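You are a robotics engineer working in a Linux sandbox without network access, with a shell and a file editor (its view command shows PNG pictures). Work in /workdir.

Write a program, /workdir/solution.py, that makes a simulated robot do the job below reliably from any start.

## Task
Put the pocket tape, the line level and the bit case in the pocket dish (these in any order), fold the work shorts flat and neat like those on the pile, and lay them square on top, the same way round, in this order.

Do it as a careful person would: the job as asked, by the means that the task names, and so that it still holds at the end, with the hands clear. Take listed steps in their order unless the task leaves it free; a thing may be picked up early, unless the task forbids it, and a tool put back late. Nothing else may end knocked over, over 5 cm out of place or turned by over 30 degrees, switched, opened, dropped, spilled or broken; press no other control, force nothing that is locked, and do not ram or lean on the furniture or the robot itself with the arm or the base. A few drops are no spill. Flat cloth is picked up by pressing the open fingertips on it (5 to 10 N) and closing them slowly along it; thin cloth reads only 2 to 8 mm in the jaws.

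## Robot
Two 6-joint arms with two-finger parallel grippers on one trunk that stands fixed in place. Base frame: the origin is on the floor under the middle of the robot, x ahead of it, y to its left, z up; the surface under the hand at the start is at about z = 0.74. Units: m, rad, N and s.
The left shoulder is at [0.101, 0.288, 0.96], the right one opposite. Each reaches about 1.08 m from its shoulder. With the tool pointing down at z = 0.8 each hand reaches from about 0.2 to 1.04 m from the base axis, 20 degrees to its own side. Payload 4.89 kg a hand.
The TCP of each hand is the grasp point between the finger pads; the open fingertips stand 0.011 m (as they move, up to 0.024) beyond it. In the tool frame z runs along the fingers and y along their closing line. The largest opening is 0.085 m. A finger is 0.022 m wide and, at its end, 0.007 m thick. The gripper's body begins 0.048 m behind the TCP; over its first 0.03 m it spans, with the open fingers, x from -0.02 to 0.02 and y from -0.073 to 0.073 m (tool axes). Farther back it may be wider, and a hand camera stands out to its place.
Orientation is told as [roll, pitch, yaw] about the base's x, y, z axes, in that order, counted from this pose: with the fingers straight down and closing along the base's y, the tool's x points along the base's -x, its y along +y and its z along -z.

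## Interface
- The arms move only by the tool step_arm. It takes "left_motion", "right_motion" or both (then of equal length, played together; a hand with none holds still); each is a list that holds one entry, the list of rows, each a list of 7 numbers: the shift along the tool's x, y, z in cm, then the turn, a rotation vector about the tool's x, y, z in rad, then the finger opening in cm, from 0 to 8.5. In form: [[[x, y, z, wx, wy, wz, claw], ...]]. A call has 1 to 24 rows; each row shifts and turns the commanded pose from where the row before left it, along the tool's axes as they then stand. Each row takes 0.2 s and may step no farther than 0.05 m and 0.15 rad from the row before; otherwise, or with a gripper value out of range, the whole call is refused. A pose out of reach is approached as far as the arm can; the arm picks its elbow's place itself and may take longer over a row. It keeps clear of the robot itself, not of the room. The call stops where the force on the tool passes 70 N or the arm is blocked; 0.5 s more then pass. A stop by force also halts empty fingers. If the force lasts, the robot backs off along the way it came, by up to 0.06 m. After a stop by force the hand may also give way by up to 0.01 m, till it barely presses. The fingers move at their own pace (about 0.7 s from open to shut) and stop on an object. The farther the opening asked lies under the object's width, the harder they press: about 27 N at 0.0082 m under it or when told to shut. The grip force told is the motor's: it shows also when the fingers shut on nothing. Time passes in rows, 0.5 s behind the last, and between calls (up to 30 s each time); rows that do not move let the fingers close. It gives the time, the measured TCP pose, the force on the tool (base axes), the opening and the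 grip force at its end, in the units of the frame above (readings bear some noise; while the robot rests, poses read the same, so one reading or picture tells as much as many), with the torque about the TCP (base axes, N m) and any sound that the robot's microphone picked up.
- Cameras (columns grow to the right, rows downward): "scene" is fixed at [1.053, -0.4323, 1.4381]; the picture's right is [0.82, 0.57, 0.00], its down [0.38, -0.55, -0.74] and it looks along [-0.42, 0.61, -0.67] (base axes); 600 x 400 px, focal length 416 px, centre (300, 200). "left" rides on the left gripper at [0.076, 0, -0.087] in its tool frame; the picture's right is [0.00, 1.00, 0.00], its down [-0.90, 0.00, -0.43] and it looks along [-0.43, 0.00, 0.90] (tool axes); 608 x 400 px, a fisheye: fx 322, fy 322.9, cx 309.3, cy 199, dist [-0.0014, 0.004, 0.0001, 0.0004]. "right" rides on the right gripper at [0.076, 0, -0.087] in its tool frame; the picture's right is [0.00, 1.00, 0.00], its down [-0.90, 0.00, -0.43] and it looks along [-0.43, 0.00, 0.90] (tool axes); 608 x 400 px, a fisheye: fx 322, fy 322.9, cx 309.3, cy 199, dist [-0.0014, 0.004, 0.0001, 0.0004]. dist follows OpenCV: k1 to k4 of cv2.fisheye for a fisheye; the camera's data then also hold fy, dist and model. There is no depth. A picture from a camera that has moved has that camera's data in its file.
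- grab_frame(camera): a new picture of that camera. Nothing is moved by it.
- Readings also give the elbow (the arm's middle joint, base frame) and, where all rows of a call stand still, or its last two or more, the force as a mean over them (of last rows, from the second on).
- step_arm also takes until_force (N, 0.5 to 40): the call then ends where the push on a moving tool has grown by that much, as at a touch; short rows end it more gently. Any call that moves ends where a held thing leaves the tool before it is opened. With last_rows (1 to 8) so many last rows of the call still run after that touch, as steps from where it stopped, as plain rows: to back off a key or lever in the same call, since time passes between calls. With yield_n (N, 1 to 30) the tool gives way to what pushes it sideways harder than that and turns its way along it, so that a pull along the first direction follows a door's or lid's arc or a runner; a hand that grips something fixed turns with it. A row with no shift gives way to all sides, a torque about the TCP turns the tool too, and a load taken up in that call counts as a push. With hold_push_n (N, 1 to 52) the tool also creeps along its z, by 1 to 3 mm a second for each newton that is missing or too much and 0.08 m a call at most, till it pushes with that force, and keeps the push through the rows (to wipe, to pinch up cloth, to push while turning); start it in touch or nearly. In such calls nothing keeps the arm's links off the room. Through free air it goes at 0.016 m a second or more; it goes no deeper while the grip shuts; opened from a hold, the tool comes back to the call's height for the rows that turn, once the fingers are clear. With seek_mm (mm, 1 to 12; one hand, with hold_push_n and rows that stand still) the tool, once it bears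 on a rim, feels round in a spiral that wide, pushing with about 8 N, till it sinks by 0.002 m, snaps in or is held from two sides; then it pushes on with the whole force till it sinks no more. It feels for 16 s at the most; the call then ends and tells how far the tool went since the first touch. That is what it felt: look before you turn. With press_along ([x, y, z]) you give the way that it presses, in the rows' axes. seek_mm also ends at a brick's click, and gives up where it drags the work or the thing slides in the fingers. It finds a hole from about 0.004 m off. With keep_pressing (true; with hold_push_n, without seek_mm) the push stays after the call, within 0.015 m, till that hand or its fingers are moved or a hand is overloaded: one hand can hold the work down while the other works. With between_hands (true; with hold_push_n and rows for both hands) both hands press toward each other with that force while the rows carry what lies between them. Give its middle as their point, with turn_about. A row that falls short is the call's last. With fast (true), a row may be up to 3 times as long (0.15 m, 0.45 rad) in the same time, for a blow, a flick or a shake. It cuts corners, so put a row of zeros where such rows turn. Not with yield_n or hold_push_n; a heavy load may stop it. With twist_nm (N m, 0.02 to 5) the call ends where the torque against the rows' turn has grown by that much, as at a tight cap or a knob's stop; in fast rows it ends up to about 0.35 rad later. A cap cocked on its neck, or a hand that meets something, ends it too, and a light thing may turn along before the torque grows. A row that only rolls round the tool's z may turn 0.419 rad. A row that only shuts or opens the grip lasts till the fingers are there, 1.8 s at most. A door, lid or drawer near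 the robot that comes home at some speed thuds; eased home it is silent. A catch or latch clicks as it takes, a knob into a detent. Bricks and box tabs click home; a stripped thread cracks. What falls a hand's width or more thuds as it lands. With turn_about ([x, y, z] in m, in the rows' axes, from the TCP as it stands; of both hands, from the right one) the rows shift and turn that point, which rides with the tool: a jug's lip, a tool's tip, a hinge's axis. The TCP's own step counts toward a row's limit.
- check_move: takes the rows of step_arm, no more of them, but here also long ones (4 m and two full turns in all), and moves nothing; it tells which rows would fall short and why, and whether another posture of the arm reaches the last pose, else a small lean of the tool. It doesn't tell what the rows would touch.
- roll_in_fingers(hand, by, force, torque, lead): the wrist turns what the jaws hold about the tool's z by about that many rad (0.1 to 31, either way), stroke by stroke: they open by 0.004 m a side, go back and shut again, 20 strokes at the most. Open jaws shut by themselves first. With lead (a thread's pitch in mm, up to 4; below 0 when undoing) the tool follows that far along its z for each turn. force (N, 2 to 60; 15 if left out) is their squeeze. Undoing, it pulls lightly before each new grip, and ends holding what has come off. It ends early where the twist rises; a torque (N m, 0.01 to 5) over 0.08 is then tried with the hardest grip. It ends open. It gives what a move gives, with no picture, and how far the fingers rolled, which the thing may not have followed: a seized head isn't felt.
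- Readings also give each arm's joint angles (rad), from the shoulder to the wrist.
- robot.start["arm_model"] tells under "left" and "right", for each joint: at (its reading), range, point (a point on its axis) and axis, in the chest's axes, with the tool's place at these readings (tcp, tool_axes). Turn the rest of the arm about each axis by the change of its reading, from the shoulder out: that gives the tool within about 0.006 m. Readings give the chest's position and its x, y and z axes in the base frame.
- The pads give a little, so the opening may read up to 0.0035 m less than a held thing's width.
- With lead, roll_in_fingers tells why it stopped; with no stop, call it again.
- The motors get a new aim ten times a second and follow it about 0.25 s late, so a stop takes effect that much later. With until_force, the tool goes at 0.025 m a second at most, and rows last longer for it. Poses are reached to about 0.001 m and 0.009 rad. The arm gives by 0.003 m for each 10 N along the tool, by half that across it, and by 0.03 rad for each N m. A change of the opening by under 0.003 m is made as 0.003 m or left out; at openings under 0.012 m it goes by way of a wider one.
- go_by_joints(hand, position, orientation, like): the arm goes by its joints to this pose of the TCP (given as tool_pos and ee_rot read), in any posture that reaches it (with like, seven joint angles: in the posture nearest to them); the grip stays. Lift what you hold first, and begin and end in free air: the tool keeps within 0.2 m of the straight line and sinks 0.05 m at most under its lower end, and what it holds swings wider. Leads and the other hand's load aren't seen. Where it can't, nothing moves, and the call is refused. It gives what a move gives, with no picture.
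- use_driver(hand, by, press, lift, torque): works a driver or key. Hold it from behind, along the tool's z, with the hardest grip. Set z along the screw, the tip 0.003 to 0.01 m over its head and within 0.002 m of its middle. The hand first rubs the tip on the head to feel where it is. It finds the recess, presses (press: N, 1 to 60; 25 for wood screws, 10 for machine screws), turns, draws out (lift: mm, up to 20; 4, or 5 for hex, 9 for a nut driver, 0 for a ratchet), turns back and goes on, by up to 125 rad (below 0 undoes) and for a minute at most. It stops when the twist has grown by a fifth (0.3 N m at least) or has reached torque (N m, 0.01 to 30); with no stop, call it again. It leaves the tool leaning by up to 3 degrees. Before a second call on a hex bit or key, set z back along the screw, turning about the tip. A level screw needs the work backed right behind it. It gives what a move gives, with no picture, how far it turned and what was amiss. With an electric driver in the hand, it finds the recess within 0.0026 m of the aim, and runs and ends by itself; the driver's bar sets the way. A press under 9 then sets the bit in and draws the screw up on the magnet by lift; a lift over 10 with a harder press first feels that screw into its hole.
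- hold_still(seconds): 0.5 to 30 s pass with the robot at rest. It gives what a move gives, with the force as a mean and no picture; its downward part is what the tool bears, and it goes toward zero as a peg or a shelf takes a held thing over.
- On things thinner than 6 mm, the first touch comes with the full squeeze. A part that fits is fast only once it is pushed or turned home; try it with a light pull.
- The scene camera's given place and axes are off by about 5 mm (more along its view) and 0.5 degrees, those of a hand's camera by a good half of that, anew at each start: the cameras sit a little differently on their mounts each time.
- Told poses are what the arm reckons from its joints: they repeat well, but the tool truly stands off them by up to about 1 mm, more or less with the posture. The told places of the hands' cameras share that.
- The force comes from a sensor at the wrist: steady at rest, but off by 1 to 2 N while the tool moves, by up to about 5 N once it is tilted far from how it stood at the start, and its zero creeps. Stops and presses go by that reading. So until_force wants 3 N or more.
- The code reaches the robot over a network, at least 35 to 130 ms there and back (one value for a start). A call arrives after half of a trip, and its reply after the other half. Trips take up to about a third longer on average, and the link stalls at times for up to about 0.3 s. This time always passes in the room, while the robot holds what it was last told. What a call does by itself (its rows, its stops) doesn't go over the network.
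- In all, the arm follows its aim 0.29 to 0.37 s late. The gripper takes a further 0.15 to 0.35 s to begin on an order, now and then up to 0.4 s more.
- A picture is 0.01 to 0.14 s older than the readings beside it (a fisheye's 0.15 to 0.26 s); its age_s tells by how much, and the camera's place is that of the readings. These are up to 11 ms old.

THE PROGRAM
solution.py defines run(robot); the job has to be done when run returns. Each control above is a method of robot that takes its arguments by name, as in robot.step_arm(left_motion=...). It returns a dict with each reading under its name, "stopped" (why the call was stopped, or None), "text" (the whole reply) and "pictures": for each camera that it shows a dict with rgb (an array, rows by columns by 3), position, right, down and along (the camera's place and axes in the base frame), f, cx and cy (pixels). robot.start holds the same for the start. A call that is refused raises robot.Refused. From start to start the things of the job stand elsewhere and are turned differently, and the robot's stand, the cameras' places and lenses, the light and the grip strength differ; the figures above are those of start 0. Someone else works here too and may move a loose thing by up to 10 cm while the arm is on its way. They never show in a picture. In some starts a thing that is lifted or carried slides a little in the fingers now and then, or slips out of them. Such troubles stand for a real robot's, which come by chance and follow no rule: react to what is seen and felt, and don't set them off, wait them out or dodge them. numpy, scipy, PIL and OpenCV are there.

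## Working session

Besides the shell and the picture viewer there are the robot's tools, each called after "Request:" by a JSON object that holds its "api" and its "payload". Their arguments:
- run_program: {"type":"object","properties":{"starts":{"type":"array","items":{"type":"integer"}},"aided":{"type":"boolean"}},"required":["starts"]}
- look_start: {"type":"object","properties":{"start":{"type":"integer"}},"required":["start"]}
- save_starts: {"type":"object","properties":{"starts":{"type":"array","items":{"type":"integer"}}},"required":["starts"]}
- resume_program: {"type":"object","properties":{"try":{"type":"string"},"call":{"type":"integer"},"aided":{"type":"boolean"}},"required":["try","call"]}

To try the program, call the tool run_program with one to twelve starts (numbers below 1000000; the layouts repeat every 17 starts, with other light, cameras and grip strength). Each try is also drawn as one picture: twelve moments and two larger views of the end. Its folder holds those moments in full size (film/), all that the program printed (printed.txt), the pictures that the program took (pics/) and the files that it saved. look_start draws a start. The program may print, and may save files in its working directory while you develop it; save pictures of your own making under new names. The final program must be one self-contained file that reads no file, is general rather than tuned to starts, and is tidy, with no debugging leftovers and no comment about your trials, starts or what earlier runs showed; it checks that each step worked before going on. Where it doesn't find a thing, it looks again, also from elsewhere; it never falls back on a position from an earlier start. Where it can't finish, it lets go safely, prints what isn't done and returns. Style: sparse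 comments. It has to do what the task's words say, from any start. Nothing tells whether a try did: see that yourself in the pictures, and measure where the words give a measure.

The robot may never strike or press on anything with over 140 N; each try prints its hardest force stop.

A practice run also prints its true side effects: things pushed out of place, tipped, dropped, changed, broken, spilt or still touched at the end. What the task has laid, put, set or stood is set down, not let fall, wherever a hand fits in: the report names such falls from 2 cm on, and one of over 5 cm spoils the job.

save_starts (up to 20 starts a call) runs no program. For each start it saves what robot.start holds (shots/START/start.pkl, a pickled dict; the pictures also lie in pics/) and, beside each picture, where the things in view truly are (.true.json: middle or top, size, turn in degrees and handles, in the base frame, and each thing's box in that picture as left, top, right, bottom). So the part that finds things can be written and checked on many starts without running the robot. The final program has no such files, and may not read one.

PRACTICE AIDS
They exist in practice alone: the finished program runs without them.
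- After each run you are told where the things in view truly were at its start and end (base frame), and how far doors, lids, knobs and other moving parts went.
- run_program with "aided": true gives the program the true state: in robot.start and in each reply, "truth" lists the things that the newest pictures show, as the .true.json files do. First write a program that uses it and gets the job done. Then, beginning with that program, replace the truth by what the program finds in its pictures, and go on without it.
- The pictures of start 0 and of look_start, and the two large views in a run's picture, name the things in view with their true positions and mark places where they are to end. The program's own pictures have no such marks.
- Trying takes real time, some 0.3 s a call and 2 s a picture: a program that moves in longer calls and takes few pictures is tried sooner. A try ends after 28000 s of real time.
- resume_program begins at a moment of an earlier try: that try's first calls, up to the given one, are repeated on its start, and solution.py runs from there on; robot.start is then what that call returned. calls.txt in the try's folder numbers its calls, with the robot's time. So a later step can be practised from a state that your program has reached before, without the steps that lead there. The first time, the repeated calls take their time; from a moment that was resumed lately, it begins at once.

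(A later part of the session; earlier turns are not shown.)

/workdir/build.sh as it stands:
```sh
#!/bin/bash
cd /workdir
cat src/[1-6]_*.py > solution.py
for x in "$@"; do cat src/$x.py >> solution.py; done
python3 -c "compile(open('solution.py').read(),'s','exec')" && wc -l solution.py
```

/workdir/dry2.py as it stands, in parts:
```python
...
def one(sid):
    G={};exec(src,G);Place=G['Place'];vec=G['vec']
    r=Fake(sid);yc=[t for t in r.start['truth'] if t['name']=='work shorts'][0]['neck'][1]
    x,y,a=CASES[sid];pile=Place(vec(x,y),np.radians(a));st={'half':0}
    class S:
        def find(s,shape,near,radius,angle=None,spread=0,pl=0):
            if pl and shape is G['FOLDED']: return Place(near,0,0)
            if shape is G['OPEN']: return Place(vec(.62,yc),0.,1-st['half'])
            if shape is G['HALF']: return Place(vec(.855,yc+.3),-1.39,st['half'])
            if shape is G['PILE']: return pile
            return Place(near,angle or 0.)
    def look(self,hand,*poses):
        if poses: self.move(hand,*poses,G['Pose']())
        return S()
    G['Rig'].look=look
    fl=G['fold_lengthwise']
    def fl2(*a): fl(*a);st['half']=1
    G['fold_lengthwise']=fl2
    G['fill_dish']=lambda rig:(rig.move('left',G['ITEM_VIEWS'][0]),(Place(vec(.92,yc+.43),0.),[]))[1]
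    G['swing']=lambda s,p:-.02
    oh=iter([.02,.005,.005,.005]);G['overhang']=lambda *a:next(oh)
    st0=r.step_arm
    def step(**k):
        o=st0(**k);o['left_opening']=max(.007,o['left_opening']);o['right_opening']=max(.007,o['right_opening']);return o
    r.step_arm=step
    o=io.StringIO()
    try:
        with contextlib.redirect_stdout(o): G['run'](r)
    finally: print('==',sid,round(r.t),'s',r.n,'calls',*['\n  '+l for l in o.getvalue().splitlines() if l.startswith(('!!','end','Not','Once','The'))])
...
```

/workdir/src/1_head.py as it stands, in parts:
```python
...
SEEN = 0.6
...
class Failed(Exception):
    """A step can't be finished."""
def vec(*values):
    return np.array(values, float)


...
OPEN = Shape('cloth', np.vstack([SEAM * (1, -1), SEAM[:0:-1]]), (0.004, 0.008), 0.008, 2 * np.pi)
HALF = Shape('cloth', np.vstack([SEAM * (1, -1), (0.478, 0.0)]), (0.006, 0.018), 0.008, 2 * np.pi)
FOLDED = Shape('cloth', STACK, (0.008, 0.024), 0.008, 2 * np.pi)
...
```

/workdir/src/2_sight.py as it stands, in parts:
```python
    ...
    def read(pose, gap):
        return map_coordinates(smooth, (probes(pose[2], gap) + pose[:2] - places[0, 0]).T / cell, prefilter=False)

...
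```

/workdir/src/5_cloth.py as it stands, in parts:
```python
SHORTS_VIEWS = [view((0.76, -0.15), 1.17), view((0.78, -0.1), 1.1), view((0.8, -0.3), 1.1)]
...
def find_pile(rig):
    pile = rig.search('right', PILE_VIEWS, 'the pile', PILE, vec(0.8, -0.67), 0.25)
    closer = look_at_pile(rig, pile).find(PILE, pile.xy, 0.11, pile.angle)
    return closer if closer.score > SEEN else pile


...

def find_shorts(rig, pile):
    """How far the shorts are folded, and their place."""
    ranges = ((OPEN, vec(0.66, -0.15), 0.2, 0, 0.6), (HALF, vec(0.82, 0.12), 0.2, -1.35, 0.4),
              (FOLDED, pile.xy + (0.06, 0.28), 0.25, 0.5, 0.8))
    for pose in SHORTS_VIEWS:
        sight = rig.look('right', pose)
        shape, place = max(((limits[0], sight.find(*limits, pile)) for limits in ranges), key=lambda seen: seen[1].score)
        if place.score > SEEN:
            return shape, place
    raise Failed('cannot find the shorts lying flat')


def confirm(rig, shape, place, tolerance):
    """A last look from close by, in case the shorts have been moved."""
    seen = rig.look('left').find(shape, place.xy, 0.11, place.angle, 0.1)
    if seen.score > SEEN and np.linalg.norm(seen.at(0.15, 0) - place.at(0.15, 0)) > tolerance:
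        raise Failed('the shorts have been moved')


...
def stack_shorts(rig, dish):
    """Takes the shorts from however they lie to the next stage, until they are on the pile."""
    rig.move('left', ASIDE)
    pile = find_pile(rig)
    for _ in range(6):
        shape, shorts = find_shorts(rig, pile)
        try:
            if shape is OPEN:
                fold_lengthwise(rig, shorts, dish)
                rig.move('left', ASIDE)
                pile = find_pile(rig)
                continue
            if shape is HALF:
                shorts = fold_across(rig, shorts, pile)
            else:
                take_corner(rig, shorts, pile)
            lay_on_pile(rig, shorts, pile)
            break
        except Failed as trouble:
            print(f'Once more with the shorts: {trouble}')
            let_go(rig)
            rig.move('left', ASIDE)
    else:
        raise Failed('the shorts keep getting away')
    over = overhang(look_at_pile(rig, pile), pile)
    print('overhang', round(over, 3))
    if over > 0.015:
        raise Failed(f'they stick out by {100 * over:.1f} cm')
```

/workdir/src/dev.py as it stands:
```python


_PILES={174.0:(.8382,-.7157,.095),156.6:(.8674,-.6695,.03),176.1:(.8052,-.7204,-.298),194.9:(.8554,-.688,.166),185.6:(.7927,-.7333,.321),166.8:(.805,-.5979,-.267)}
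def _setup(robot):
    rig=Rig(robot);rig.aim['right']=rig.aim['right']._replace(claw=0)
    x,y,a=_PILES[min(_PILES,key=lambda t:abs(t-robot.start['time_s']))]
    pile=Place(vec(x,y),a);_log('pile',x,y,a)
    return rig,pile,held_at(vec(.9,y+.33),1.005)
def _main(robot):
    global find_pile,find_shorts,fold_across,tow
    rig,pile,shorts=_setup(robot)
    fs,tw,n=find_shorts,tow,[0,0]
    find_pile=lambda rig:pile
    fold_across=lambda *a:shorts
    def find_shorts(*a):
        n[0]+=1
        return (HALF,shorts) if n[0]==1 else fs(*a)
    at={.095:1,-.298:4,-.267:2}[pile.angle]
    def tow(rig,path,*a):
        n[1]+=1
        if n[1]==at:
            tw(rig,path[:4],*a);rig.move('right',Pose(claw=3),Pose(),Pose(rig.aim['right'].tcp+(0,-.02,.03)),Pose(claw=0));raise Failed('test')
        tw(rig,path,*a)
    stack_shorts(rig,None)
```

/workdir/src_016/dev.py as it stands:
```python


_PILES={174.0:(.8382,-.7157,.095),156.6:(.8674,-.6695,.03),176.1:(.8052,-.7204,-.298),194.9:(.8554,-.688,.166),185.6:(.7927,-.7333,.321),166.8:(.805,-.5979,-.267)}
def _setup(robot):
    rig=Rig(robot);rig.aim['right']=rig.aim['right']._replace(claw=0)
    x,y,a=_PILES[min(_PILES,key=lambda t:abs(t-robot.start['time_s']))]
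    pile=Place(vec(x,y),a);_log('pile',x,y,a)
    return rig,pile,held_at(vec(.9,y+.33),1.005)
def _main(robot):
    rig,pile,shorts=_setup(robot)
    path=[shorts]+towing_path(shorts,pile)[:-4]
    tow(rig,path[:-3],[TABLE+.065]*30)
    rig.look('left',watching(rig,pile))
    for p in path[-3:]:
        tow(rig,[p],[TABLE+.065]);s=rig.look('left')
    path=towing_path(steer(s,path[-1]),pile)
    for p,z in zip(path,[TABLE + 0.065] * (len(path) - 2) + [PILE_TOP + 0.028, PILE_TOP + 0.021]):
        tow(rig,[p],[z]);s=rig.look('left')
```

```bash
cd /workdir && python3 - <<'E'
p='src/5_cloth.py';s=open(p).read()
a=s.index("def find_shorts(");b=s.index("def confirm(")
s=s[:a]+'''def find_shorts(rig, pile, folds):
    """How many folds the shorts have, as many as before or one more, and their place."""
    stages = [(OPEN, vec(0.66, -0.15), 0.2, 0, 0.6), (HALF, vec(0.82, 0.12), 0.2, -1.35, 0.4),
              (FOLDED, pile.xy + (0.06, 0.28), 0.25, 0.5, 0.8)]
    for pose in SHORTS_VIEWS:
        sight = rig.look('right', pose)
        places = [sight.find(*stage, pile) for stage in stages[folds:folds + 2]]
        best = np.argmax([place.score for place in places])
        if places[best].score > SEEN:
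            return folds + best, places[best]
    raise Failed('cannot find the shorts lying flat')


'''+s[b:]
s=s.replace("""    pile = find_pile(rig)
    for _ in range(6):
        shape, shorts = find_shorts(rig, pile)
""","""    pile, folds = find_pile(rig), 0
    for _ in range(6):
        folds, shorts = find_shorts(rig, pile, folds)
""").replace("if shape is OPEN:","if folds == 0:").replace("if shape is HALF:","if folds == 1:")
open(p,'w').write(s)
p='src/dev.py';s=open(p).read()
s=s.replace("(HALF,shorts) if","(1,shorts) if")
open(p,'w').write(s)
E
sed -i 's/oh=iter(\[.02,/oh=iter([.01,/' dry2.py; python3 dry2.py 1 11; ./build.sh dbg dev
```

```text
== 1 95 s 42 calls 
  end [ 0.001 -0.001] 1.05
== 11 98 s 42 calls 
  end [ 0.001 -0.001] 1.05
832 solution.py
```

Request:
{"api": "resume_program", "payload": {"try": "016_start7", "call": 80, "aided": true}}

```text
start 7: the program ran to its end; ended at 231 s after 32 calls; force stops 0; side effects: none; picture: runs/023_start7/film.png
truly, at the start (base frame, m): pocket tape middle [0.685, 0.25, 0.752], turned 74.0 degrees; dish top [0.893, 0.253, 0.744], turned -65.0 degrees; line level middle [0.724, 0.326, 0.749], turned -10.0 degrees; bit case middle [0.62, 0.162, 0.749], turned 69.0 degrees; work shorts middle [0.858, -0.19, 0.743], its own corners (two of the hem, then the upper outer ends) [[0.62, 0.127, 0.746], [0.62, -0.507, 0.746], [1.1, -0.388, 0.747], [1.099, 0.005, 0.75]], the middle of its top edge [1.1, -0.19, 0.742], 100% lying open; pocket dish middle [0.893, 0.253, 0.755], turned -65.0 degrees
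truly, at the end (base frame, m): pocket tape middle [0.855, 0.233, 0.756], turned 115.0 degrees; dish top [0.893, 0.253, 0.744], turned -65.0 degrees; line level middle [0.897, 0.252, 0.753], turned -65.0 degrees; bit case middle [0.934, 0.273, 0.753], turned 25.0 degrees; work shorts middle [0.784, -0.688, 0.781], its own corners (two of the hem, then the upper outer ends) [[0.796, -0.876, 0.779], [0.798, -0.869, 0.774], [0.909, -0.791, 0.787], [0.929, -0.769, 0.776]], the middle of its top edge [0.972, -0.612, 0.798], 32% lying open; pocket dish middle [0.893, 0.253, 0.755], turned -65.0 degrees; folded shorts middle [0.8, -0.723, 0.764], turned -107.0 degrees; folded shorts middle [0.805, -0.729, 0.748], turned -109.0 degrees
swing -0.071 0.338
swing -0.041 0.337
swing -0.039 0.336
Once more with the shorts: test
swing -0.097 0.339
swing -0.005 0.341
swing -0.003 0.339
end [-0.  0.] 0.87
overhang 0.01
```

Request:
{"api": "resume_program", "payload": {"try": "016_start2", "call": 80, "aided": true}}

```text
start 2: the program crashed; ended at 226 s after 31 calls; force stops 0; side effects: none; picture: runs/024_start2/film.png
truly, at the start (base frame, m): pocket tape middle [0.727, 0.221, 0.752], turned -175.0 degrees; dish top [0.964, 0.249, 0.744], turned -121.0 degrees; line level middle [0.748, 0.31, 0.749], turned -113.0 degrees; bit case middle [0.657, 0.338, 0.749], turned -178.0 degrees; work shorts middle [0.858, -0.19, 0.743], its own corners (two of the hem, then the upper outer ends) [[0.62, 0.127, 0.747], [0.62, -0.507, 0.746], [1.1, -0.388, 0.747], [1.099, 0.005, 0.751]], the middle of its top edge [1.1, -0.19, 0.742], 100% lying open
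truly, at the end (base frame, m): pocket tape middle [0.926, 0.272, 0.756], turned 150.0 degrees; dish top [0.964, 0.249, 0.744], turned -121.0 degrees; line level middle [0.963, 0.252, 0.753], turned -121.0 degrees; bit case middle [1.003, 0.224, 0.753], turned 149.0 degrees; work shorts middle [0.804, -0.698, 0.781], its own corners (two of the hem, then the upper outer ends) [[0.886, -0.863, 0.786], [0.875, -0.858, 0.773], [0.965, -0.747, 0.784], [0.972, -0.715, 0.776]], the middle of its top edge [0.948, -0.554, 0.796], 32% lying open; folded shorts middle [0.839, -0.717, 0.764], turned -84.0 degrees; pocket dish middle [0.964, 0.249, 0.755], turned -121.0 degrees; folded shorts middle [0.846, -0.722, 0.748], turned -87.0 degrees
Once more with the shorts: test
swing -0.052 0.333
swing -0.016 0.334
swing -0.016 0.334
swing -0.006 0.335
swing -0.015 0.336
swing -0.023 0.34
end [ 0.001 -0.001] 1.0
overhang 0.017
Traceback (most recent call last):
  File "solution.py", line 808, in run
    (globals().get('_main') or _run)(r)
    ~~~~~~~~~~~~~~~~~~~~~~~~~~~~~~~~^^^
  File "solution.py", line 832, in _main
    stack_shorts(rig,None)
    ~~~~~~~~~~~~^^^^^^^^^^
  File "solution.py", line 759, in stack_shorts
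    raise Failed(f'they stick out by {100 * over:.1f} cm')
<run_path>.Failed: they stick out by 1.7 cm
```

Request:
{"api": "resume_program", "payload": {"try": "016_start33", "call": 81, "aided": true}}

```text
start 33: the program ran to its end; ended at 219 s after 32 calls; force stops 0; side effects: none; picture: runs/025_start33/film.png
truly, at the start (base frame, m): pocket tape middle [0.769, 0.348, 0.752], turned -106.0 degrees; dish top [0.917, 0.314, 0.744], turned -102.0 degrees; line level middle [0.727, 0.458, 0.749], turned 155.0 degrees; bit case middle [0.641, 0.368, 0.749], turned -15.0 degrees; work shorts middle [0.858, -0.09, 0.743], its own corners (two of the hem, then the upper outer ends) [[0.62, 0.227, 0.747], [0.62, -0.407, 0.746], [1.1, -0.288, 0.747], [1.099, 0.105, 0.751]], the middle of its top edge [1.1, -0.09, 0.742], 100% lying open; pocket dish middle [0.917, 0.314, 0.755], turned -102.0 degrees
truly, at the end (base frame, m): pocket tape middle [0.876, 0.322, 0.756], turned -101.0 degrees; dish top [0.917, 0.314, 0.744], turned -102.0 degrees; line level middle [0.917, 0.312, 0.753], turned 78.0 degrees; bit case middle [0.962, 0.301, 0.753], turned -12.0 degrees; work shorts middle [0.78, -0.567, 0.781], its own corners (two of the hem, then the upper outer ends) [[0.805, -0.758, 0.781], [0.8, -0.752, 0.774], [0.912, -0.66, 0.791], [0.913, -0.647, 0.775]], the middle of its top edge [0.958, -0.471, 0.789], 31% lying open; pocket dish middle [0.917, 0.314, 0.755], turned -102.0 degrees; folded shorts middle [0.805, -0.6, 0.764], turned -105.0 degrees; folded shorts middle [0.81, -0.606, 0.748], turned -107.0 degrees
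swing 0.008 0.335
Once more with the shorts: test
swing -0.085 0.323
swing 0.003 0.323
swing -0.001 0.324
swing 0.002 0.323
swing 0.013 0.324
end [-0.  0.] 0.82
overhang 0.013
```

```bash
cd /workdir; python3 etest3.py 023,024,025; grep -A8 "find FOLDED" runs/02[345]*/log.txt | cut -c1-140 | grep -v look | head -40
```

```text
023_start7 0 pile [ 0.81 -0.72] -0.30 oh 0.010 NL(-140,162) NR(-133,-130) neck(132,156) hem(41,-147)(41,-140) waist(124,-33)(137,-6) top 0.803 left -0.022 near 0.023
024_start2 0 pile [ 0.84 -0.72] 0.10 oh 0.017 NL(-142,152) NR(-150,-133) neck(125,151) hem(31,-150)(21,-144) waist(122,-43)(132,-12) top 0.805 left -0.004 near -0.027
025_start33 0 pile [ 0.8 -0.6] -0.27 oh 0.013 NL(-144,160) NR(-139,-130) neck(114,164) hem(41,-153)(35,-148) waist(119,-30)(116,-17) top 0.801 left 0.016 near 0.018
runs/023_start7/log.txt:    find FOLDED [ 0.8991 -0.6383] 0.037 0.89
runs/023_start7/log.txt-19 209.2 pinch r[0.784, -0.737, 0.808] F0.2 op69.9 
runs/023_start7/log.txt-20 213.9 pinch r[0.785, -0.736, 0.806] F7.9 op10.3 
runs/023_start7/log.txt-21 214.9 tow r[0.783, -0.734, 0.826] F-1.2 op8.5 
runs/023_start7/log.txt-22 218.1 lay_on_pile l[0.81, -0.179, 1.077] F0.0 op85.1 
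runs/023_start7/log.txt-24 219.5 tow r[0.753, -0.744, 0.826] F-0.6 op8.5 
runs/023_start7/log.txt-26 220.7 tow r[0.721, -0.751, 0.826] F-1.3 op8.5 
--
runs/024_start2/log.txt:    find FOLDED [ 0.899  -0.3426] 0.933 0.8
runs/024_start2/log.txt-12 197.0 pinch r[0.901, -0.492, 0.773] F0.6 op70.0 
runs/024_start2/log.txt-13 203.0 pinch r[0.902, -0.492, 0.773] F8.3 op10.8 
runs/024_start2/log.txt-14 205.4 tow r[0.885, -0.663, 0.827] F0.2 op9.6 
runs/024_start2/log.txt-15 208.5 lay_on_pile l[0.778, -0.21, 1.077] F1.8 op85.2 
runs/024_start2/log.txt-17 209.8 tow r[0.869, -0.691, 0.827] F0.2 op9.6 
runs/024_start2/log.txt-19 211.0 tow r[0.847, -0.715, 0.827] F0.2 op9.6 
--
runs/025_start33/log.txt:    find FOLDED [ 0.9212 -0.4425] 0.593 0.72
runs/025_start33/log.txt-15 194.9 pinch r[0.874, -0.584, 0.806] F0.0 op70.5 
runs/025_start33/log.txt-16 199.7 pinch r[0.876, -0.583, 0.806] F8.4 op9.2 
runs/025_start33/log.txt-17 200.6 tow r[0.873, -0.584, 0.825] F-2.2 op7.6 
runs/025_start33/log.txt-18 203.5 lay_on_pile l[0.849, -0.117, 1.08] F-0.3 op85.3 
runs/025_start33/log.txt-20 204.8 tow r[0.845, -0.607, 0.829] F-1.0 op7.6 
runs/025_start33/log.txt-22 206.1 tow r[0.815, -0.626, 0.83] F-1.0 op7.6 
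```

View /workdir/v/a.png

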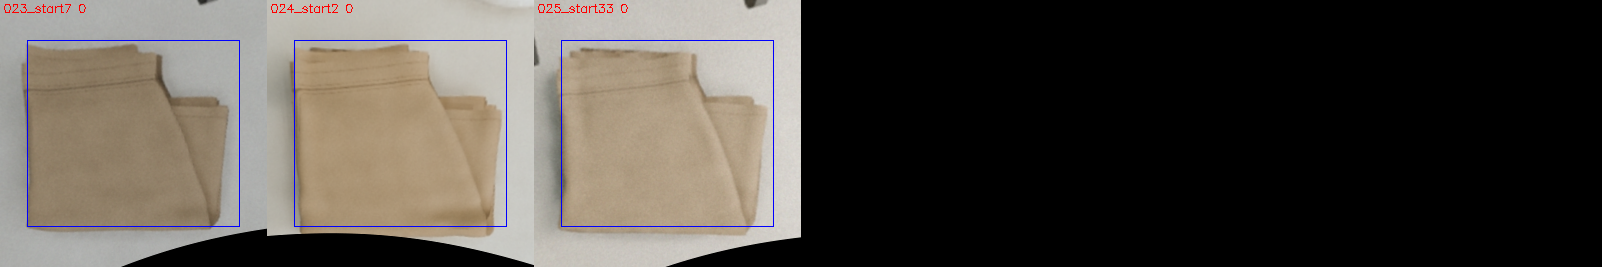

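```bash
cd /workdir; ./build.sh dbg; ls runs/025_start33 runs/016_start2 | grep -v pkl
```

```text
808 solution.py
runs/016_start2:
calls.txt
film
film.png
log.txt
pics
printed.txt
solution.py

runs/025_start33:
calls.txt
film
film.png
log.txt
pics
printed.txt
solution.py
```

Request:
{"api": "run_program", "payload": {"starts": [37,38,39,40,41,42,43,44,45,46,47,48]}}

```text
start 37: the program ran to its end; ended at 197 s after 98 calls; force stops 0; side effects: none; picture: runs/026_start37/film.png
truly, at the start (base frame, m): pocket tape middle [0.657, 0.228, 0.752], turned 57.0 degrees; dish top [0.887, 0.253, 0.744], turned -76.0 degrees; line level middle [0.899, 0.398, 0.749], turned -8.0 degrees; bit case middle [0.681, 0.333, 0.749], turned -89.0 degrees; work shorts middle [0.858, -0.14, 0.743], its own corners (two of the hem, then the upper outer ends) [[0.62, 0.177, 0.747], [0.62, -0.457, 0.746], [1.1, -0.338, 0.747], [1.099, 0.055, 0.751]], the middle of its top edge [1.1, -0.14, 0.742], 100% lying open
truly, at the end (base frame, m): pocket tape middle [0.842, 0.241, 0.756], turned 103.0 degrees; dish top [0.887, 0.253, 0.744], turned -76.0 degrees; line level middle [0.884, 0.252, 0.753], turned -76.0 degrees; bit case middle [0.926, 0.265, 0.753], turned -166.0 degrees; work shorts middle [0.736, -0.654, 0.781], its own corners (two of the hem, then the upper outer ends) [[0.825, -0.827, 0.773], [0.807, -0.824, 0.764], [0.899, -0.686, 0.792], [0.894, -0.675, 0.776]], the middle of its top edge [0.868, -0.495, 0.785], 32% lying open; pocket dish middle [0.887, 0.253, 0.755], turned -76.0 degrees; folded shorts middle [0.759, -0.669, 0.764], turned -81.0 degrees; folded shorts middle [0.767, -0.673, 0.748], turned -83.0 degrees
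swing 0.027 0.332
swing 0.002 0.332
swing 0.01 0.332
swing 0.014 0.331
swing -0.01 0.332
swing -0.018 0.332
end [ 0. -0.] 0.85
overhang 0.007
Done.

start 38: the program ran to its end; ended at 210 s after 106 calls; force stops 0; side effects: none; picture: runs/026_start38/film.png
truly, at the start (base frame, m): pocket tape middle [0.755, 0.159, 0.752], turned -57.0 degrees; dish top [0.953, 0.234, 0.744], turned -118.0 degrees; line level middle [0.739, 0.356, 0.749], turned -77.0 degrees; bit case middle [0.649, 0.212, 0.749], turned -86.0 degrees; work shorts middle [0.858, -0.19, 0.743], its own corners (two of the hem, then the upper outer ends) [[0.62, 0.127, 0.747], [0.62, -0.507, 0.746], [1.1, -0.388, 0.747], [1.099, 0.005, 0.751]], the middle of its top edge [1.1, -0.19, 0.742], 100% lying open; pocket dish middle [0.953, 0.234, 0.755], turned -118.0 degrees
truly, at the end (base frame, m): pocket tape middle [0.912, 0.258, 0.756], turned -30.0 degrees; dish top [0.953, 0.234, 0.744], turned -118.0 degrees; line level middle [0.955, 0.236, 0.753], turned -118.0 degrees; bit case middle [0.993, 0.216, 0.753], turned -28.0 degrees; work shorts middle [0.843, -0.647, 0.781], its own corners (two of the hem, then the upper outer ends) [[0.914, -0.829, 0.775], [0.898, -0.825, 0.772], [1.001, -0.693, 0.792], [0.997, -0.683, 0.777]], the middle of its top edge [0.988, -0.497, 0.781], 31% lying open; folded shorts middle [0.867, -0.666, 0.764], turned -88.0 degrees; pocket dish middle [0.953, 0.234, 0.755], turned -118.0 degrees; folded shorts middle [0.874, -0.671, 0.748], turned -91.0 degrees
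Once more with the line level: the fingers met something
swing 0.029 0.341
swing -0.005 0.341
swing -0.009 0.344
swing 0.002 0.343
swing 0.009 0.344
swing 0.006 0.341
end [ 0. -0.] 0.84
overhang 0.01
Done.

start 39: the program ran to its end; ended at 192 s after 98 calls; force stops 0; side effects: none; picture: runs/026_start39/film.png
truly, at the start (base frame, m): pocket tape middle [0.646, 0.201, 0.752], turned -77.0 degrees; dish top [0.82, 0.207, 0.744], turned -85.0 degrees; line level middle [0.649, 0.306, 0.749], turned -2.0 degrees; bit case middle [0.763, 0.323, 0.749], turned 147.0 degrees; work shorts middle [0.858, -0.19, 0.743], its own corners (two of the hem, then the upper outer ends) [[0.62, 0.127, 0.747], [0.62, -0.507, 0.746], [1.1, -0.388, 0.747], [1.099, 0.005, 0.751]], the middle of its top edge [1.1, -0.19, 0.742], 100% lying open; pocket dish middle [0.82, 0.207, 0.755], turned -85.0 degrees
truly, at the end (base frame, m): pocket tape middle [0.777, 0.205, 0.756], turned -85.0 degrees; dish top [0.82, 0.207, 0.744], turned -85.0 degrees; line level middle [0.821, 0.205, 0.753], turned -85.0 degrees; bit case middle [0.865, 0.21, 0.753], turned -175.0 degrees; work shorts middle [0.782, -0.699, 0.781], its own corners (two of the hem, then the upper outer ends) [[0.845, -0.887, 0.775], [0.84, -0.872, 0.771], [0.943, -0.743, 0.791], [0.944, -0.728, 0.777]], the middle of its top edge [0.929, -0.548, 0.784], 32% lying open; pocket dish middle [0.82, 0.207, 0.755], turned -85.0 degrees; folded shorts middle [0.807, -0.715, 0.764], turned -85.0 degrees; folded shorts middle [0.814, -0.72, 0.748], turned -88.0 degrees
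swing 0.018 0.339
swing -0.006 0.339
swing -0.001 0.341
swing 0.001 0.341
swing -0.002 0.343
swing -0.009 0.339
end [ 0. -0.] 0.88
overhang 0.012
Done.

start 40: the program ran to its end; ended at 208 s after 114 calls; force stops 0; side effects: none; picture: runs/026_start40/film.png
truly, at the start (base frame, m): pocket tape middle [0.858, 0.43, 0.752], turned -127.0 degrees; dish top [0.901, 0.25, 0.744], turned -83.0 degrees; line level middle [0.747, 0.335, 0.749], turned 70.0 degrees; bit case middle [0.624, 0.287, 0.749], turned 172.0 degrees; work shorts middle [0.858, -0.14, 0.743], its own corners (two of the hem, then the upper outer ends) [[0.62, 0.177, 0.747], [0.62, -0.457, 0.746], [1.1, -0.338, 0.747], [1.099, 0.055, 0.751]], the middle of its top edge [1.1, -0.14, 0.742], 100% lying open
truly, at the end (base frame, m): pocket tape middle [0.856, 0.246, 0.756], turned -83.0 degrees; dish top [0.901, 0.25, 0.744], turned -83.0 degrees; line level middle [0.9, 0.25, 0.753], turned 97.0 degrees; bit case middle [0.821, 0.267, 0.779], turned 179.0 degrees; work shorts middle [0.776, -0.637, 0.781], its own corners (two of the hem, then the upper outer ends) [[0.866, -0.81, 0.779], [0.857, -0.807, 0.77], [0.936, -0.67, 0.794], [0.93, -0.661, 0.776]], the middle of its top edge [0.908, -0.478, 0.784], 31% lying open; pocket dish middle [0.901, 0.25, 0.755], turned -83.0 degrees; folded shorts middle [0.798, -0.651, 0.764], turned -83.0 degrees; folded shorts middle [0.805, -0.655, 0.748], turned -85.0 degrees
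Once more with the bit case: stopped in row 9 (left hand): the held thing left the tool; the commanded pose is now the measured one
Once more with the bit case: it has been moved
Once more with the bit case: it has been moved
Once more with the bit case: it has been moved
swing -0.009 0.331
swing -0.018 0.334
swing 0.004 0.331
swing 0.012 0.334
swing 0.004 0.332
swing 0.004 0.33
end [-0.  0.] 0.84
overhang 0.003
Done.

start 41: the program ran to its end; ended at 185 s after 98 calls; force stops 0; side effects: none; picture: runs/026_start41/film.png
truly, at the start (base frame, m): pocket tape middle [0.685, 0.25, 0.752], turned 74.0 degrees; dish top [0.893, 0.253, 0.744], turned -65.0 degrees; line level middle [0.724, 0.326, 0.749], turned -10.0 degrees; bit case middle [0.62, 0.162, 0.749], turned 69.0 degrees; work shorts middle [0.858, -0.19, 0.743], its own corners (two of the hem, then the upper outer ends) [[0.62, 0.127, 0.746], [0.62, -0.507, 0.746], [1.1, -0.388, 0.747], [1.099, 0.005, 0.75]], the middle of its top edge [1.1, -0.19, 0.742], 100% lying open
truly, at the end (base frame, m): pocket tape middle [0.851, 0.233, 0.756], turned 114.0 degrees; dish top [0.893, 0.253, 0.744], turned -65.0 degrees; line level middle [0.891, 0.252, 0.753], turned -65.0 degrees; bit case middle [0.934, 0.274, 0.753], turned 25.0 degrees; work shorts middle [0.784, -0.696, 0.781], its own corners (two of the hem, then the upper outer ends) [[0.78, -0.883, 0.779], [0.775, -0.882, 0.768], [0.924, -0.795, 0.788], [0.932, -0.774, 0.775]], the middle of its top edge [0.973, -0.607, 0.792], 32% lying open; pocket dish middle [0.893, 0.253, 0.755], turned -65.0 degrees; folded shorts middle [0.8, -0.723, 0.764], turned -107.0 degrees; folded shorts middle [0.805, -0.729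, 0.748], turned -109.0 degrees
swing -0.049 0.336
swing -0.029 0.337
swing -0.02 0.337
swing -0.005 0.337
swing 0.003 0.337
swing -0.004 0.337
end [-0.  0.] 0.96
overhang 0.014
Done.

start 42: the program ran to its end; ended at 189 s after 99 calls; force stops 0; side effects: none; picture: runs/026_start42/film.png
truly, at the start (base frame, m): pocket tape middle [0.652, 0.387, 0.752], turned 39.0 degrees; dish top [0.959, 0.355, 0.744], turned -72.0 degrees; line level middle [0.772, 0.4, 0.749], turned -32.0 degrees; bit case middle [0.725, 0.302, 0.749], turned -115.0 degrees; work shorts middle [0.858, -0.09, 0.743], its own corners (two of the hem, then the upper outer ends) [[0.62, 0.227, 0.747], [0.62, -0.407, 0.746], [1.1, -0.288, 0.747], [1.099, 0.105, 0.751]], the middle of its top edge [1.1, -0.09, 0.742], 100% lying open; pocket dish middle [0.959, 0.355, 0.755], turned -72.0 degrees
truly, at the end (base frame, m): pocket tape middle [0.913, 0.341, 0.756], turned 19.0 degrees; dish top [0.959, 0.355, 0.744], turned -72.0 degrees; line level middle [0.958, 0.355, 0.753], turned -72.0 degrees; bit case middle [1.0, 0.37, 0.753], turned -162.0 degrees; work shorts middle [0.744, -0.61, 0.781], its own corners (two of the hem, then the upper outer ends) [[0.847, -0.773, 0.774], [0.828, -0.776, 0.773], [0.909, -0.631, 0.794], [0.904, -0.627, 0.777]], the middle of its top edge [0.865, -0.443, 0.783], 32% lying open; folded shorts middle [0.773, -0.627, 0.764], turned -78.0 degrees; pocket dish middle [0.959, 0.355, 0.755], turned -72.0 degrees; folded shorts middle [0.781, -0.63, 0.748], turned -80.0 degrees
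swing 0.059 0.335
swing 0.004 0.335
swing 0.014 0.336
swing 0.008 0.335
swing -0.003 0.337
swing -0.007 0.334
end [ 0. -0.] 0.82
overhang 0.011
Done.

start 43: the program ran to its end; ended at 174 s after 98 calls; force stops 0; side effects: none; picture: runs/026_start43/film.png
truly, at the start (base frame, m): pocket tape middle [0.74, 0.167, 0.752], turned 41.0 degrees; dish top [0.956, 0.234, 0.744], turned -89.0 degrees; line level middle [0.738, 0.287, 0.749], turned 111.0 degrees; bit case middle [0.639, 0.171, 0.749], turned -25.0 degrees; work shorts middle [0.858, -0.19, 0.743], its own corners (two of the hem, then the upper outer ends) [[0.62, 0.127, 0.747], [0.62, -0.507, 0.746], [1.1, -0.388, 0.747], [1.099, 0.005, 0.751]], the middle of its top edge [1.1, -0.19, 0.742], 100% lying open
truly, at the end (base frame, m): pocket tape middle [0.908, 0.232, 0.756], turned 2.0 degrees; dish top [0.956, 0.234, 0.744], turned -89.0 degrees; line level middle [0.955, 0.234, 0.753], turned 92.0 degrees; bit case middle [0.999, 0.236, 0.753], turned 2.0 degrees; work shorts middle [0.761, -0.657, 0.781], its own corners (two of the hem, then the upper outer ends) [[0.84, -0.834, 0.772], [0.821, -0.831, 0.773], [0.919, -0.699, 0.792], [0.915, -0.696, 0.777]], the middle of its top edge [0.903, -0.513, 0.784], 31% lying open; folded shorts middle [0.786, -0.676, 0.764], turned -87.0 degrees; pocket dish middle [0.956, 0.234, 0.755], turned -89.0 degrees; folded shorts middle [0.792, -0.68, 0.748], turned -90.0 degrees
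swing 0.021 0.334
swing -0.009 0.334
swing 0.003 0.335
swing 0.009 0.338
swing -0.01 0.338
swing 0.01 0.339
end [-0.  0.] 0.85
overhang 0.011
Done.

start 44: the program ran to its end; ended at 192 s after 98 calls; force stops 0; side effects: none; picture: runs/026_start44/film.png
truly, at the start (base frame, m): pocket tape middle [0.637, 0.377, 0.752], turned 68.0 degrees; dish top [0.849, 0.261, 0.744], turned -117.0 degrees; line level middle [0.624, 0.256, 0.749], turned 88.0 degrees; bit case middle [0.68, 0.188, 0.749], turned 18.0 degrees; work shorts middle [0.858, -0.19, 0.743], its own corners (two of the hem, then the upper outer ends) [[0.62, 0.127, 0.747], [0.62, -0.507, 0.746], [1.1, -0.388, 0.747], [1.099, 0.005, 0.751]], the middle of its top edge [1.1, -0.19, 0.742], 100% lying open; pocket dish middle [0.849, 0.261, 0.755], turned -117.0 degrees
truly, at the end (base frame, m): pocket tape middle [0.808, 0.28, 0.756], turned 62.0 degrees; dish top [0.849, 0.261, 0.744], turned -117.0 degrees; line level middle [0.849, 0.259, 0.753], turned 63.0 degrees; bit case middle [0.887, 0.24, 0.753], turned -27.0 degrees; work shorts middle [0.835, -0.665, 0.781], its own corners (two of the hem, then the upper outer ends) [[0.904, -0.844, 0.777], [0.894, -0.839, 0.773], [0.997, -0.716, 0.791], [0.995, -0.697, 0.775]], the middle of its top edge [0.981, -0.52, 0.788], 31% lying open; pocket dish middle [0.849, 0.261, 0.755], turned -117.0 degrees; folded shorts middle [0.859, -0.684, 0.764], turned -86.0 degrees; folded shorts middle [0.866, -0.689, 0.748], turned -89.0 degrees
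swing -0.004 0.335
swing -0.026 0.335
swing -0.003 0.335
swing 0.012 0.335
swing -0.006 0.334
swing -0.0 0.334
end [-0.  0.] 0.9
overhang 0.013
Done.

start 45: the program ran to its end; ended at 190 s after 102 calls; force stops 0; side effects: none; picture: runs/026_start45/film.png
truly, at the start (base frame, m): pocket tape middle [0.746, 0.377, 0.752], turned -140.0 degrees; dish top [0.941, 0.267, 0.744], turned -99.0 degrees; line level middle [0.775, 0.233, 0.749], turned 49.0 degrees; bit case middle [0.65, 0.294, 0.749], turned -127.0 degrees; work shorts middle [0.858, -0.14, 0.743], its own corners (two of the hem, then the upper outer ends) [[0.62, 0.177, 0.747], [0.62, -0.457, 0.746], [1.1, -0.338, 0.747], [1.099, 0.055, 0.751]], the middle of its top edge [1.1, -0.14, 0.742], 100% lying open; pocket dish middle [0.941, 0.267, 0.755], turned -99.0 degrees
truly, at the end (base frame, m): pocket tape middle [0.898, 0.274, 0.756], turned 172.0 degrees; dish top [0.941, 0.267, 0.744], turned -99.0 degrees; line level middle [0.94, 0.268, 0.753], turned 81.0 degrees; bit case middle [0.985, 0.26, 0.753], turned 171.0 degrees; work shorts middle [0.838, -0.666, 0.781], its own corners (two of the hem, then the upper outer ends) [[0.942, -0.834, 0.775], [0.908, -0.843, 0.77], [1.003, -0.685, 0.791], [0.999, -0.677, 0.775]], the middle of its top edge [0.96, -0.496, 0.781], 33% lying open; pocket dish middle [0.941, 0.267, 0.755], turned -99.0 degrees; folded shorts middle [0.857, -0.689, 0.764], turned -80.0 degrees; folded shorts middle [0.864, -0.693, 0.748], turned -83.0 degrees
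swing 0.065 0.354
swing 0.004 0.353
swing 0.008 0.353
swing 0.005 0.351
swing 0.006 0.352
swing 0.0 0.352
end [-0.  0.] 0.8
overhang 0.021
Not done: the shorts do not lie folded square on the pile (they stick out by 2.1 cm).

start 46: the program ran to its end; ended at 204 s after 107 calls; force stops 0; side effects: none; picture: runs/026_start46/film.png
truly, at the start (base frame, m): pocket tape middle [0.734, 0.175, 0.752], turned -62.0 degrees; dish top [0.922, 0.257, 0.744], turned -61.0 degrees; line level middle [0.689, 0.315, 0.749], turned -173.0 degrees; bit case middle [0.638, 0.182, 0.749], turned -81.0 degrees; work shorts middle [0.858, -0.19, 0.743], its own corners (two of the hem, then the upper outer ends) [[0.62, 0.127, 0.747], [0.62, -0.507, 0.746], [1.1, -0.388, 0.747], [1.099, 0.005, 0.751]], the middle of its top edge [1.1, -0.19, 0.742], 100% lying open
truly, at the end (base frame, m): pocket tape middle [0.881, 0.237, 0.756], turned -62.0 degrees; dish top [0.922, 0.257, 0.744], turned -61.0 degrees; line level middle [0.92, 0.258, 0.753], turned 119.0 degrees; bit case middle [0.957, 0.277, 0.753], turned -151.0 degrees; work shorts middle [0.828, -0.716, 0.781], its own corners (two of the hem, then the upper outer ends) [[0.893, -0.901, 0.773], [0.866, -0.895, 0.773], [0.982, -0.773, 0.79], [0.976, -0.77, 0.775]], the middle of its top edge [0.985, -0.59, 0.784], 31% lying open; pocket dish middle [0.922, 0.257, 0.755], turned -61.0 degrees; folded shorts middle [0.851, -0.738, 0.764], turned -94.0 degrees; folded shorts middle [0.857, -0.743, 0.748], turned -96.0 degrees
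Once more with the line level: the fingers missed it
swing 0.008 0.336
swing -0.024 0.338
swing -0.005 0.337
swing 0.004 0.336
swing 0.008 0.337
swing 0.01 0.337
end [-0.  0.] 0.86
overhang 0.01
Done.

start 47: the program ran to its end; ended at 209 s after 111 calls; force stops 0; side effects: none; picture: runs/026_start47/film.png
truly, at the start (base frame, m): pocket tape middle [0.655, 0.27, 0.752], turned 96.0 degrees; dish top [0.955, 0.235, 0.744], turned -88.0 degrees; line level middle [0.759, 0.2, 0.749], turned 79.0 degrees; bit case middle [0.645, 0.193, 0.749], turned -97.0 degrees; work shorts middle [0.858, -0.19, 0.743], its own corners (two of the hem, then the upper outer ends) [[0.62, 0.127, 0.747], [0.62, -0.507, 0.746], [1.1, -0.388, 0.747], [1.099, 0.005, 0.751]], the middle of its top edge [1.1, -0.19, 0.742], 100% lying open; pocket dish middle [0.955, 0.235, 0.755], turned -88.0 degrees
truly, at the end (base frame, m): pocket tape middle [0.909, 0.23, 0.756], turned 91.0 degrees; dish top [0.955, 0.235, 0.744], turned -88.0 degrees; line level middle [0.956, 0.233, 0.753], turned 92.0 degrees; bit case middle [0.999, 0.236, 0.753], turned -178.0 degrees; work shorts middle [0.726, -0.667, 0.781], its own corners (two of the hem, then the upper outer ends) [[0.777, -0.852, 0.776], [0.765, -0.85, 0.773], [0.887, -0.717, 0.791], [0.89, -0.705, 0.776]], the middle of its top edge [0.884, -0.524, 0.788], 32% lying open; folded shorts middle [0.746, -0.696, 0.764], turned -91.0 degrees; pocket dish middle [0.955, 0.235, 0.755], turned -88.0 degrees; folded shorts middle [0.752, -0.701, 0.748], turned -93.0 degrees
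Once more with the pocket tape: the fingers missed it
swing 0.044 0.353
swing -0.001 0.352
swing 0.012 0.352
swing 0.007 0.353
swing -0.004 0.353
swing 0.002 0.354
end [ 0. -0.] 0.82
overhang 0.019
Not done: the shorts do not lie folded square on the pile (they stick out by 1.9 cm).

start 48: the program ran to its end; ended at 197 s after 98 calls; force stops 0; side effects: none; picture: runs/026_start48/film.png
truly, at the start (base frame, m): pocket tape middle [0.763, 0.296, 0.752], turned -51.0 degrees; dish top [0.934, 0.203, 0.744], turned -108.0 degrees; line level middle [0.685, 0.175, 0.749], turned 93.0 degrees; bit case middle [0.626, 0.264, 0.749], turned -116.0 degrees; work shorts middle [0.858, -0.19, 0.743], its own corners (two of the hem, then the upper outer ends) [[0.62, 0.127, 0.747], [0.62, -0.507, 0.746], [1.1, -0.388, 0.747], [1.099, 0.005, 0.751]], the middle of its top edge [1.1, -0.19, 0.742], 100% lying open
truly, at the end (base frame, m): pocket tape middle [0.894, 0.214, 0.756], turned -18.0 degrees; dish top [0.934, 0.203, 0.744], turned -108.0 degrees; line level middle [0.936, 0.2, 0.753], turned 72.0 degrees; bit case middle [0.979, 0.187, 0.753], turned 163.0 degrees; work shorts middle [0.763, -0.712, 0.782], its own corners (two of the hem, then the upper outer ends) [[0.883, -0.854, 0.774], [0.859, -0.852, 0.774], [0.933, -0.719, 0.791], [0.932, -0.701, 0.775]], the middle of its top edge [0.875, -0.537, 0.793], 32% lying open; folded shorts middle [0.792, -0.733, 0.764], turned -71.0 degrees; pocket dish middle [0.934, 0.203, 0.755], turned -108.0 degrees; folded shorts middle [0.799, -0.736, 0.748], turned -74.0 degrees
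swing -0.021 0.345
swing -0.005 0.344
swing 0.004 0.344
swing 0.004 0.344
swing 0.001 0.344
swing -0.016 0.345
end [ 0. -0.] 0.87
overhang 0.012
Done.
```

```bash
cd /workdir; python3 etest3.py 026; sed -n 30,110p runs/026_start40/log.txt | cut -c1-150
```

```text
026_start37 0 pile [ 0.76 -0.67] 0.15 oh 0.007
026_start38 0 pile [ 0.87 -0.67] 0.03 oh 0.010
026_start39 0 pile [ 0.81 -0.72] 0.08 oh 0.012
026_start40 0 pile [ 0.8  -0.65] 0.13 oh 0.003
026_start41 0 pile [ 0.8  -0.72] -0.30 oh 0.014
026_start42 0 pile [ 0.77 -0.63] 0.21 oh 0.011
026_start43 0 pile [ 0.79 -0.68] 0.03 oh 0.011
026_start44 0 pile [ 0.86 -0.68] 0.06 oh 0.013
026_start45 0 pile [ 0.86 -0.69] 0.17 oh 0.019
026_start46 0 pile [ 0.85 -0.74] -0.07 oh 0.010
026_start47 0 pile [ 0.74 -0.7 ] -0.02 oh 0.019
026_start48 0 pile [ 0.79 -0.73] 0.31 oh 0.012
19 31.5 pick l[0.857, 0.428, 0.798] F-0.3 op73.3 
20 33.8 pick l[0.857, 0.428, 0.763] F-0.2 op73.3 
21 36.2 pick l[0.857, 0.428, 0.763] F-0.3 op50.7 
22 37.4 pick l[0.856, 0.429, 0.812] F-0.8 op50.7 
23 39.6 put l[0.855, 0.244, 0.812] F-0.6 op50.7 
24 look left put<fill_dish
    find DISH [0.9005 0.2491] 0.106 0.91
25 42.7 put l[0.856, 0.244, 0.768] F-0.3 op50.3 stopped in row 10 (left hand): the force on the tool changed by as much as was asked; the commanded po
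26 44.1 set_free l[0.856, 0.244, 0.769] F0.0 op62.4 
27 45.2 set_free l[0.855, 0.245, 0.839] F0.4 op62.4 
28 47.4 survey l[0.778, 0.301, 1.1] F-0.1 op85.0 
29 look left survey<fill_dish
    find DISH [0.8995 0.2498] 0.122 1.0
    find orange [0.9002 0.2484] -1.449 0.87
    find yellow [0.8569 0.2429] 0.16 0.99
    find blue [0.6223 0.2859] -0.131 1.0
30 50.5 pick l[0.622, 0.287, 0.83] F-0.3 op85.0 
31 look left pick<fill_dish
    find blue [0.6227 0.2867] -0.138 1.0
32 52.5 pick l[0.622, 0.288, 0.802] F-0.5 op52.3 
33 54.9 pick l[0.623, 0.287, 0.766] F0.0 op52.3 
34 56.5 pick l[0.622, 0.287, 0.767] F0.4 op30.0 
35 57.7 pick l[0.622, 0.286, 0.814] F-0.8 op30.0 
36 60.0 put l[0.882, 0.261, 0.815] F-0.8 op0.0 stopped in row 9 (left hand): the held thing left the tool; the commanded pose is now the measured one
37 61.4 set_free l[0.882, 0.261, 0.814] F-0.4 op12.1 
38 62.4 set_free l[0.882, 0.261, 0.844] F-0.2 op12.1 
39 64.5 survey l[0.78, 0.3, 1.099] F-0.4 op85.0 
40 look left survey<fill_dish
    find DISH [0.8992 0.2494] 0.124 0.93
    find orange [0.9003 0.2482] -1.456 0.85
    find yellow [0.8565 0.2428] 0.243 0.69
    find blue [0.827  0.2637] 0.012 1.0
41 67.4 pick l[0.826, 0.264, 0.831] F0.2 op85.0 
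42 look left pick<fill_dish
    find blue [0.8304 0.2702] -0.015 0.59
43 68.6 set_free l[0.827, 0.264, 0.831] F0.3 op85.0 
44 69.5 set_free l[0.827, 0.264, 0.831] F0.3 op85.0 
45 71.7 survey l[0.78, 0.3, 1.1] F-0.9 op85.0 
46 look left survey<fill_dish
    find DISH [0.8988 0.2494] 0.123 0.93
    find orange [0.9    0.2482] -1.452 0.85
    find yellow [0.8564 0.2425] 0.229 0.69
    find blue [0.8267 0.2635] -0.012 1.0
47 74.5 pick l[0.827, 0.264, 0.831] F0.3 op85.0 
48 look left pick<fill_dish
    find blue [0.8297 0.2644] -0.019 0.58
49 75.7 set_free l[0.827, 0.264, 0.831] F-0.2 op85.0 
50 76.7 set_free l[0.827, 0.264, 0.831] F-0.1 op85.0 
51 78.9 survey l[0.78, 0.3, 1.1] F-0.5 op85.0 
52 look left survey<fill_dish
    find DISH [0.8988 0.2492] 0.124 0.93
    find orange [0.9001 0.2475] -1.452 0.84
    find yellow [0.8558 0.2425] 0.199 0.69
    find blue [0.8267 0.2635] 0.005 1.0
53 81.7 pick l[0.827, 0.264, 0.831] F0.2 op85.0 
54 look left pick<fill_dish
    find blue [0.8296 0.2705] -0.001 0.57
55 82.8 set_free l[0.827, 0.264, 0.831] F0.2 op85.0 
56 83.8 set_free l[0.827, 0.264, 0.831] F0.2 op85.0 
57 86.0 survey l[0.78, 0.3, 1.1] F0.1 op85.0 
58 look left survey<fill_dish
    find DISH [0.899  0.2492] 0.123 0.93
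    find orange [0.9001 0.2478] -1.455 0.85
    find yellow [0.8566 0.2423] 0.237 0.68
    find blue [0.827  0.2634] -0.017 1.0
59 88.4 stack_shorts l[0.7, 0.3, 0.97] F0.4 op85.0 
60 89.8 search r[0.78, -0.67, 1.1] F1.2 op85.0 
61 look right search<find_pile<stack_shorts
    find PILE [ 0.7986 -0.65  ] 0.129 1.0
62 91.3 look_at_pile r[0.79, -0.65, 1.1] F1.0 op85.0 
63 look right look_at_pile<find_pile<stack_shorts
    find PILE [ 0.7992 -0.6499] 0.127 1.0
64 94.7 find_shorts r[0.758, -0.149, 1.169] F1.4 op85.0 
65 look right find_shorts<stack_shorts
    find OPEN [ 0.6185 -0.1396] 0.004 0.99
    find HALF [0.9388 0.1162] -1.749 0.39
66 99.3 fold_lengthwise l[0.658, -0.139, 0.831] F-0.5 op85.0 r[0.88, -0.389, 0.901] F0.8 op60.5 
67 look left confirm<fold_lengthwise<stack_shorts
    find OPEN [ 0.6181 -0.141 ] 0.005 1.0
68 100.9 pinch l[0.659, -0.139, 0.755] F0.3 op85.0 
69 105.3 pinch l[0.659, -0.139, 0.766] F6.5 op18.3 
```

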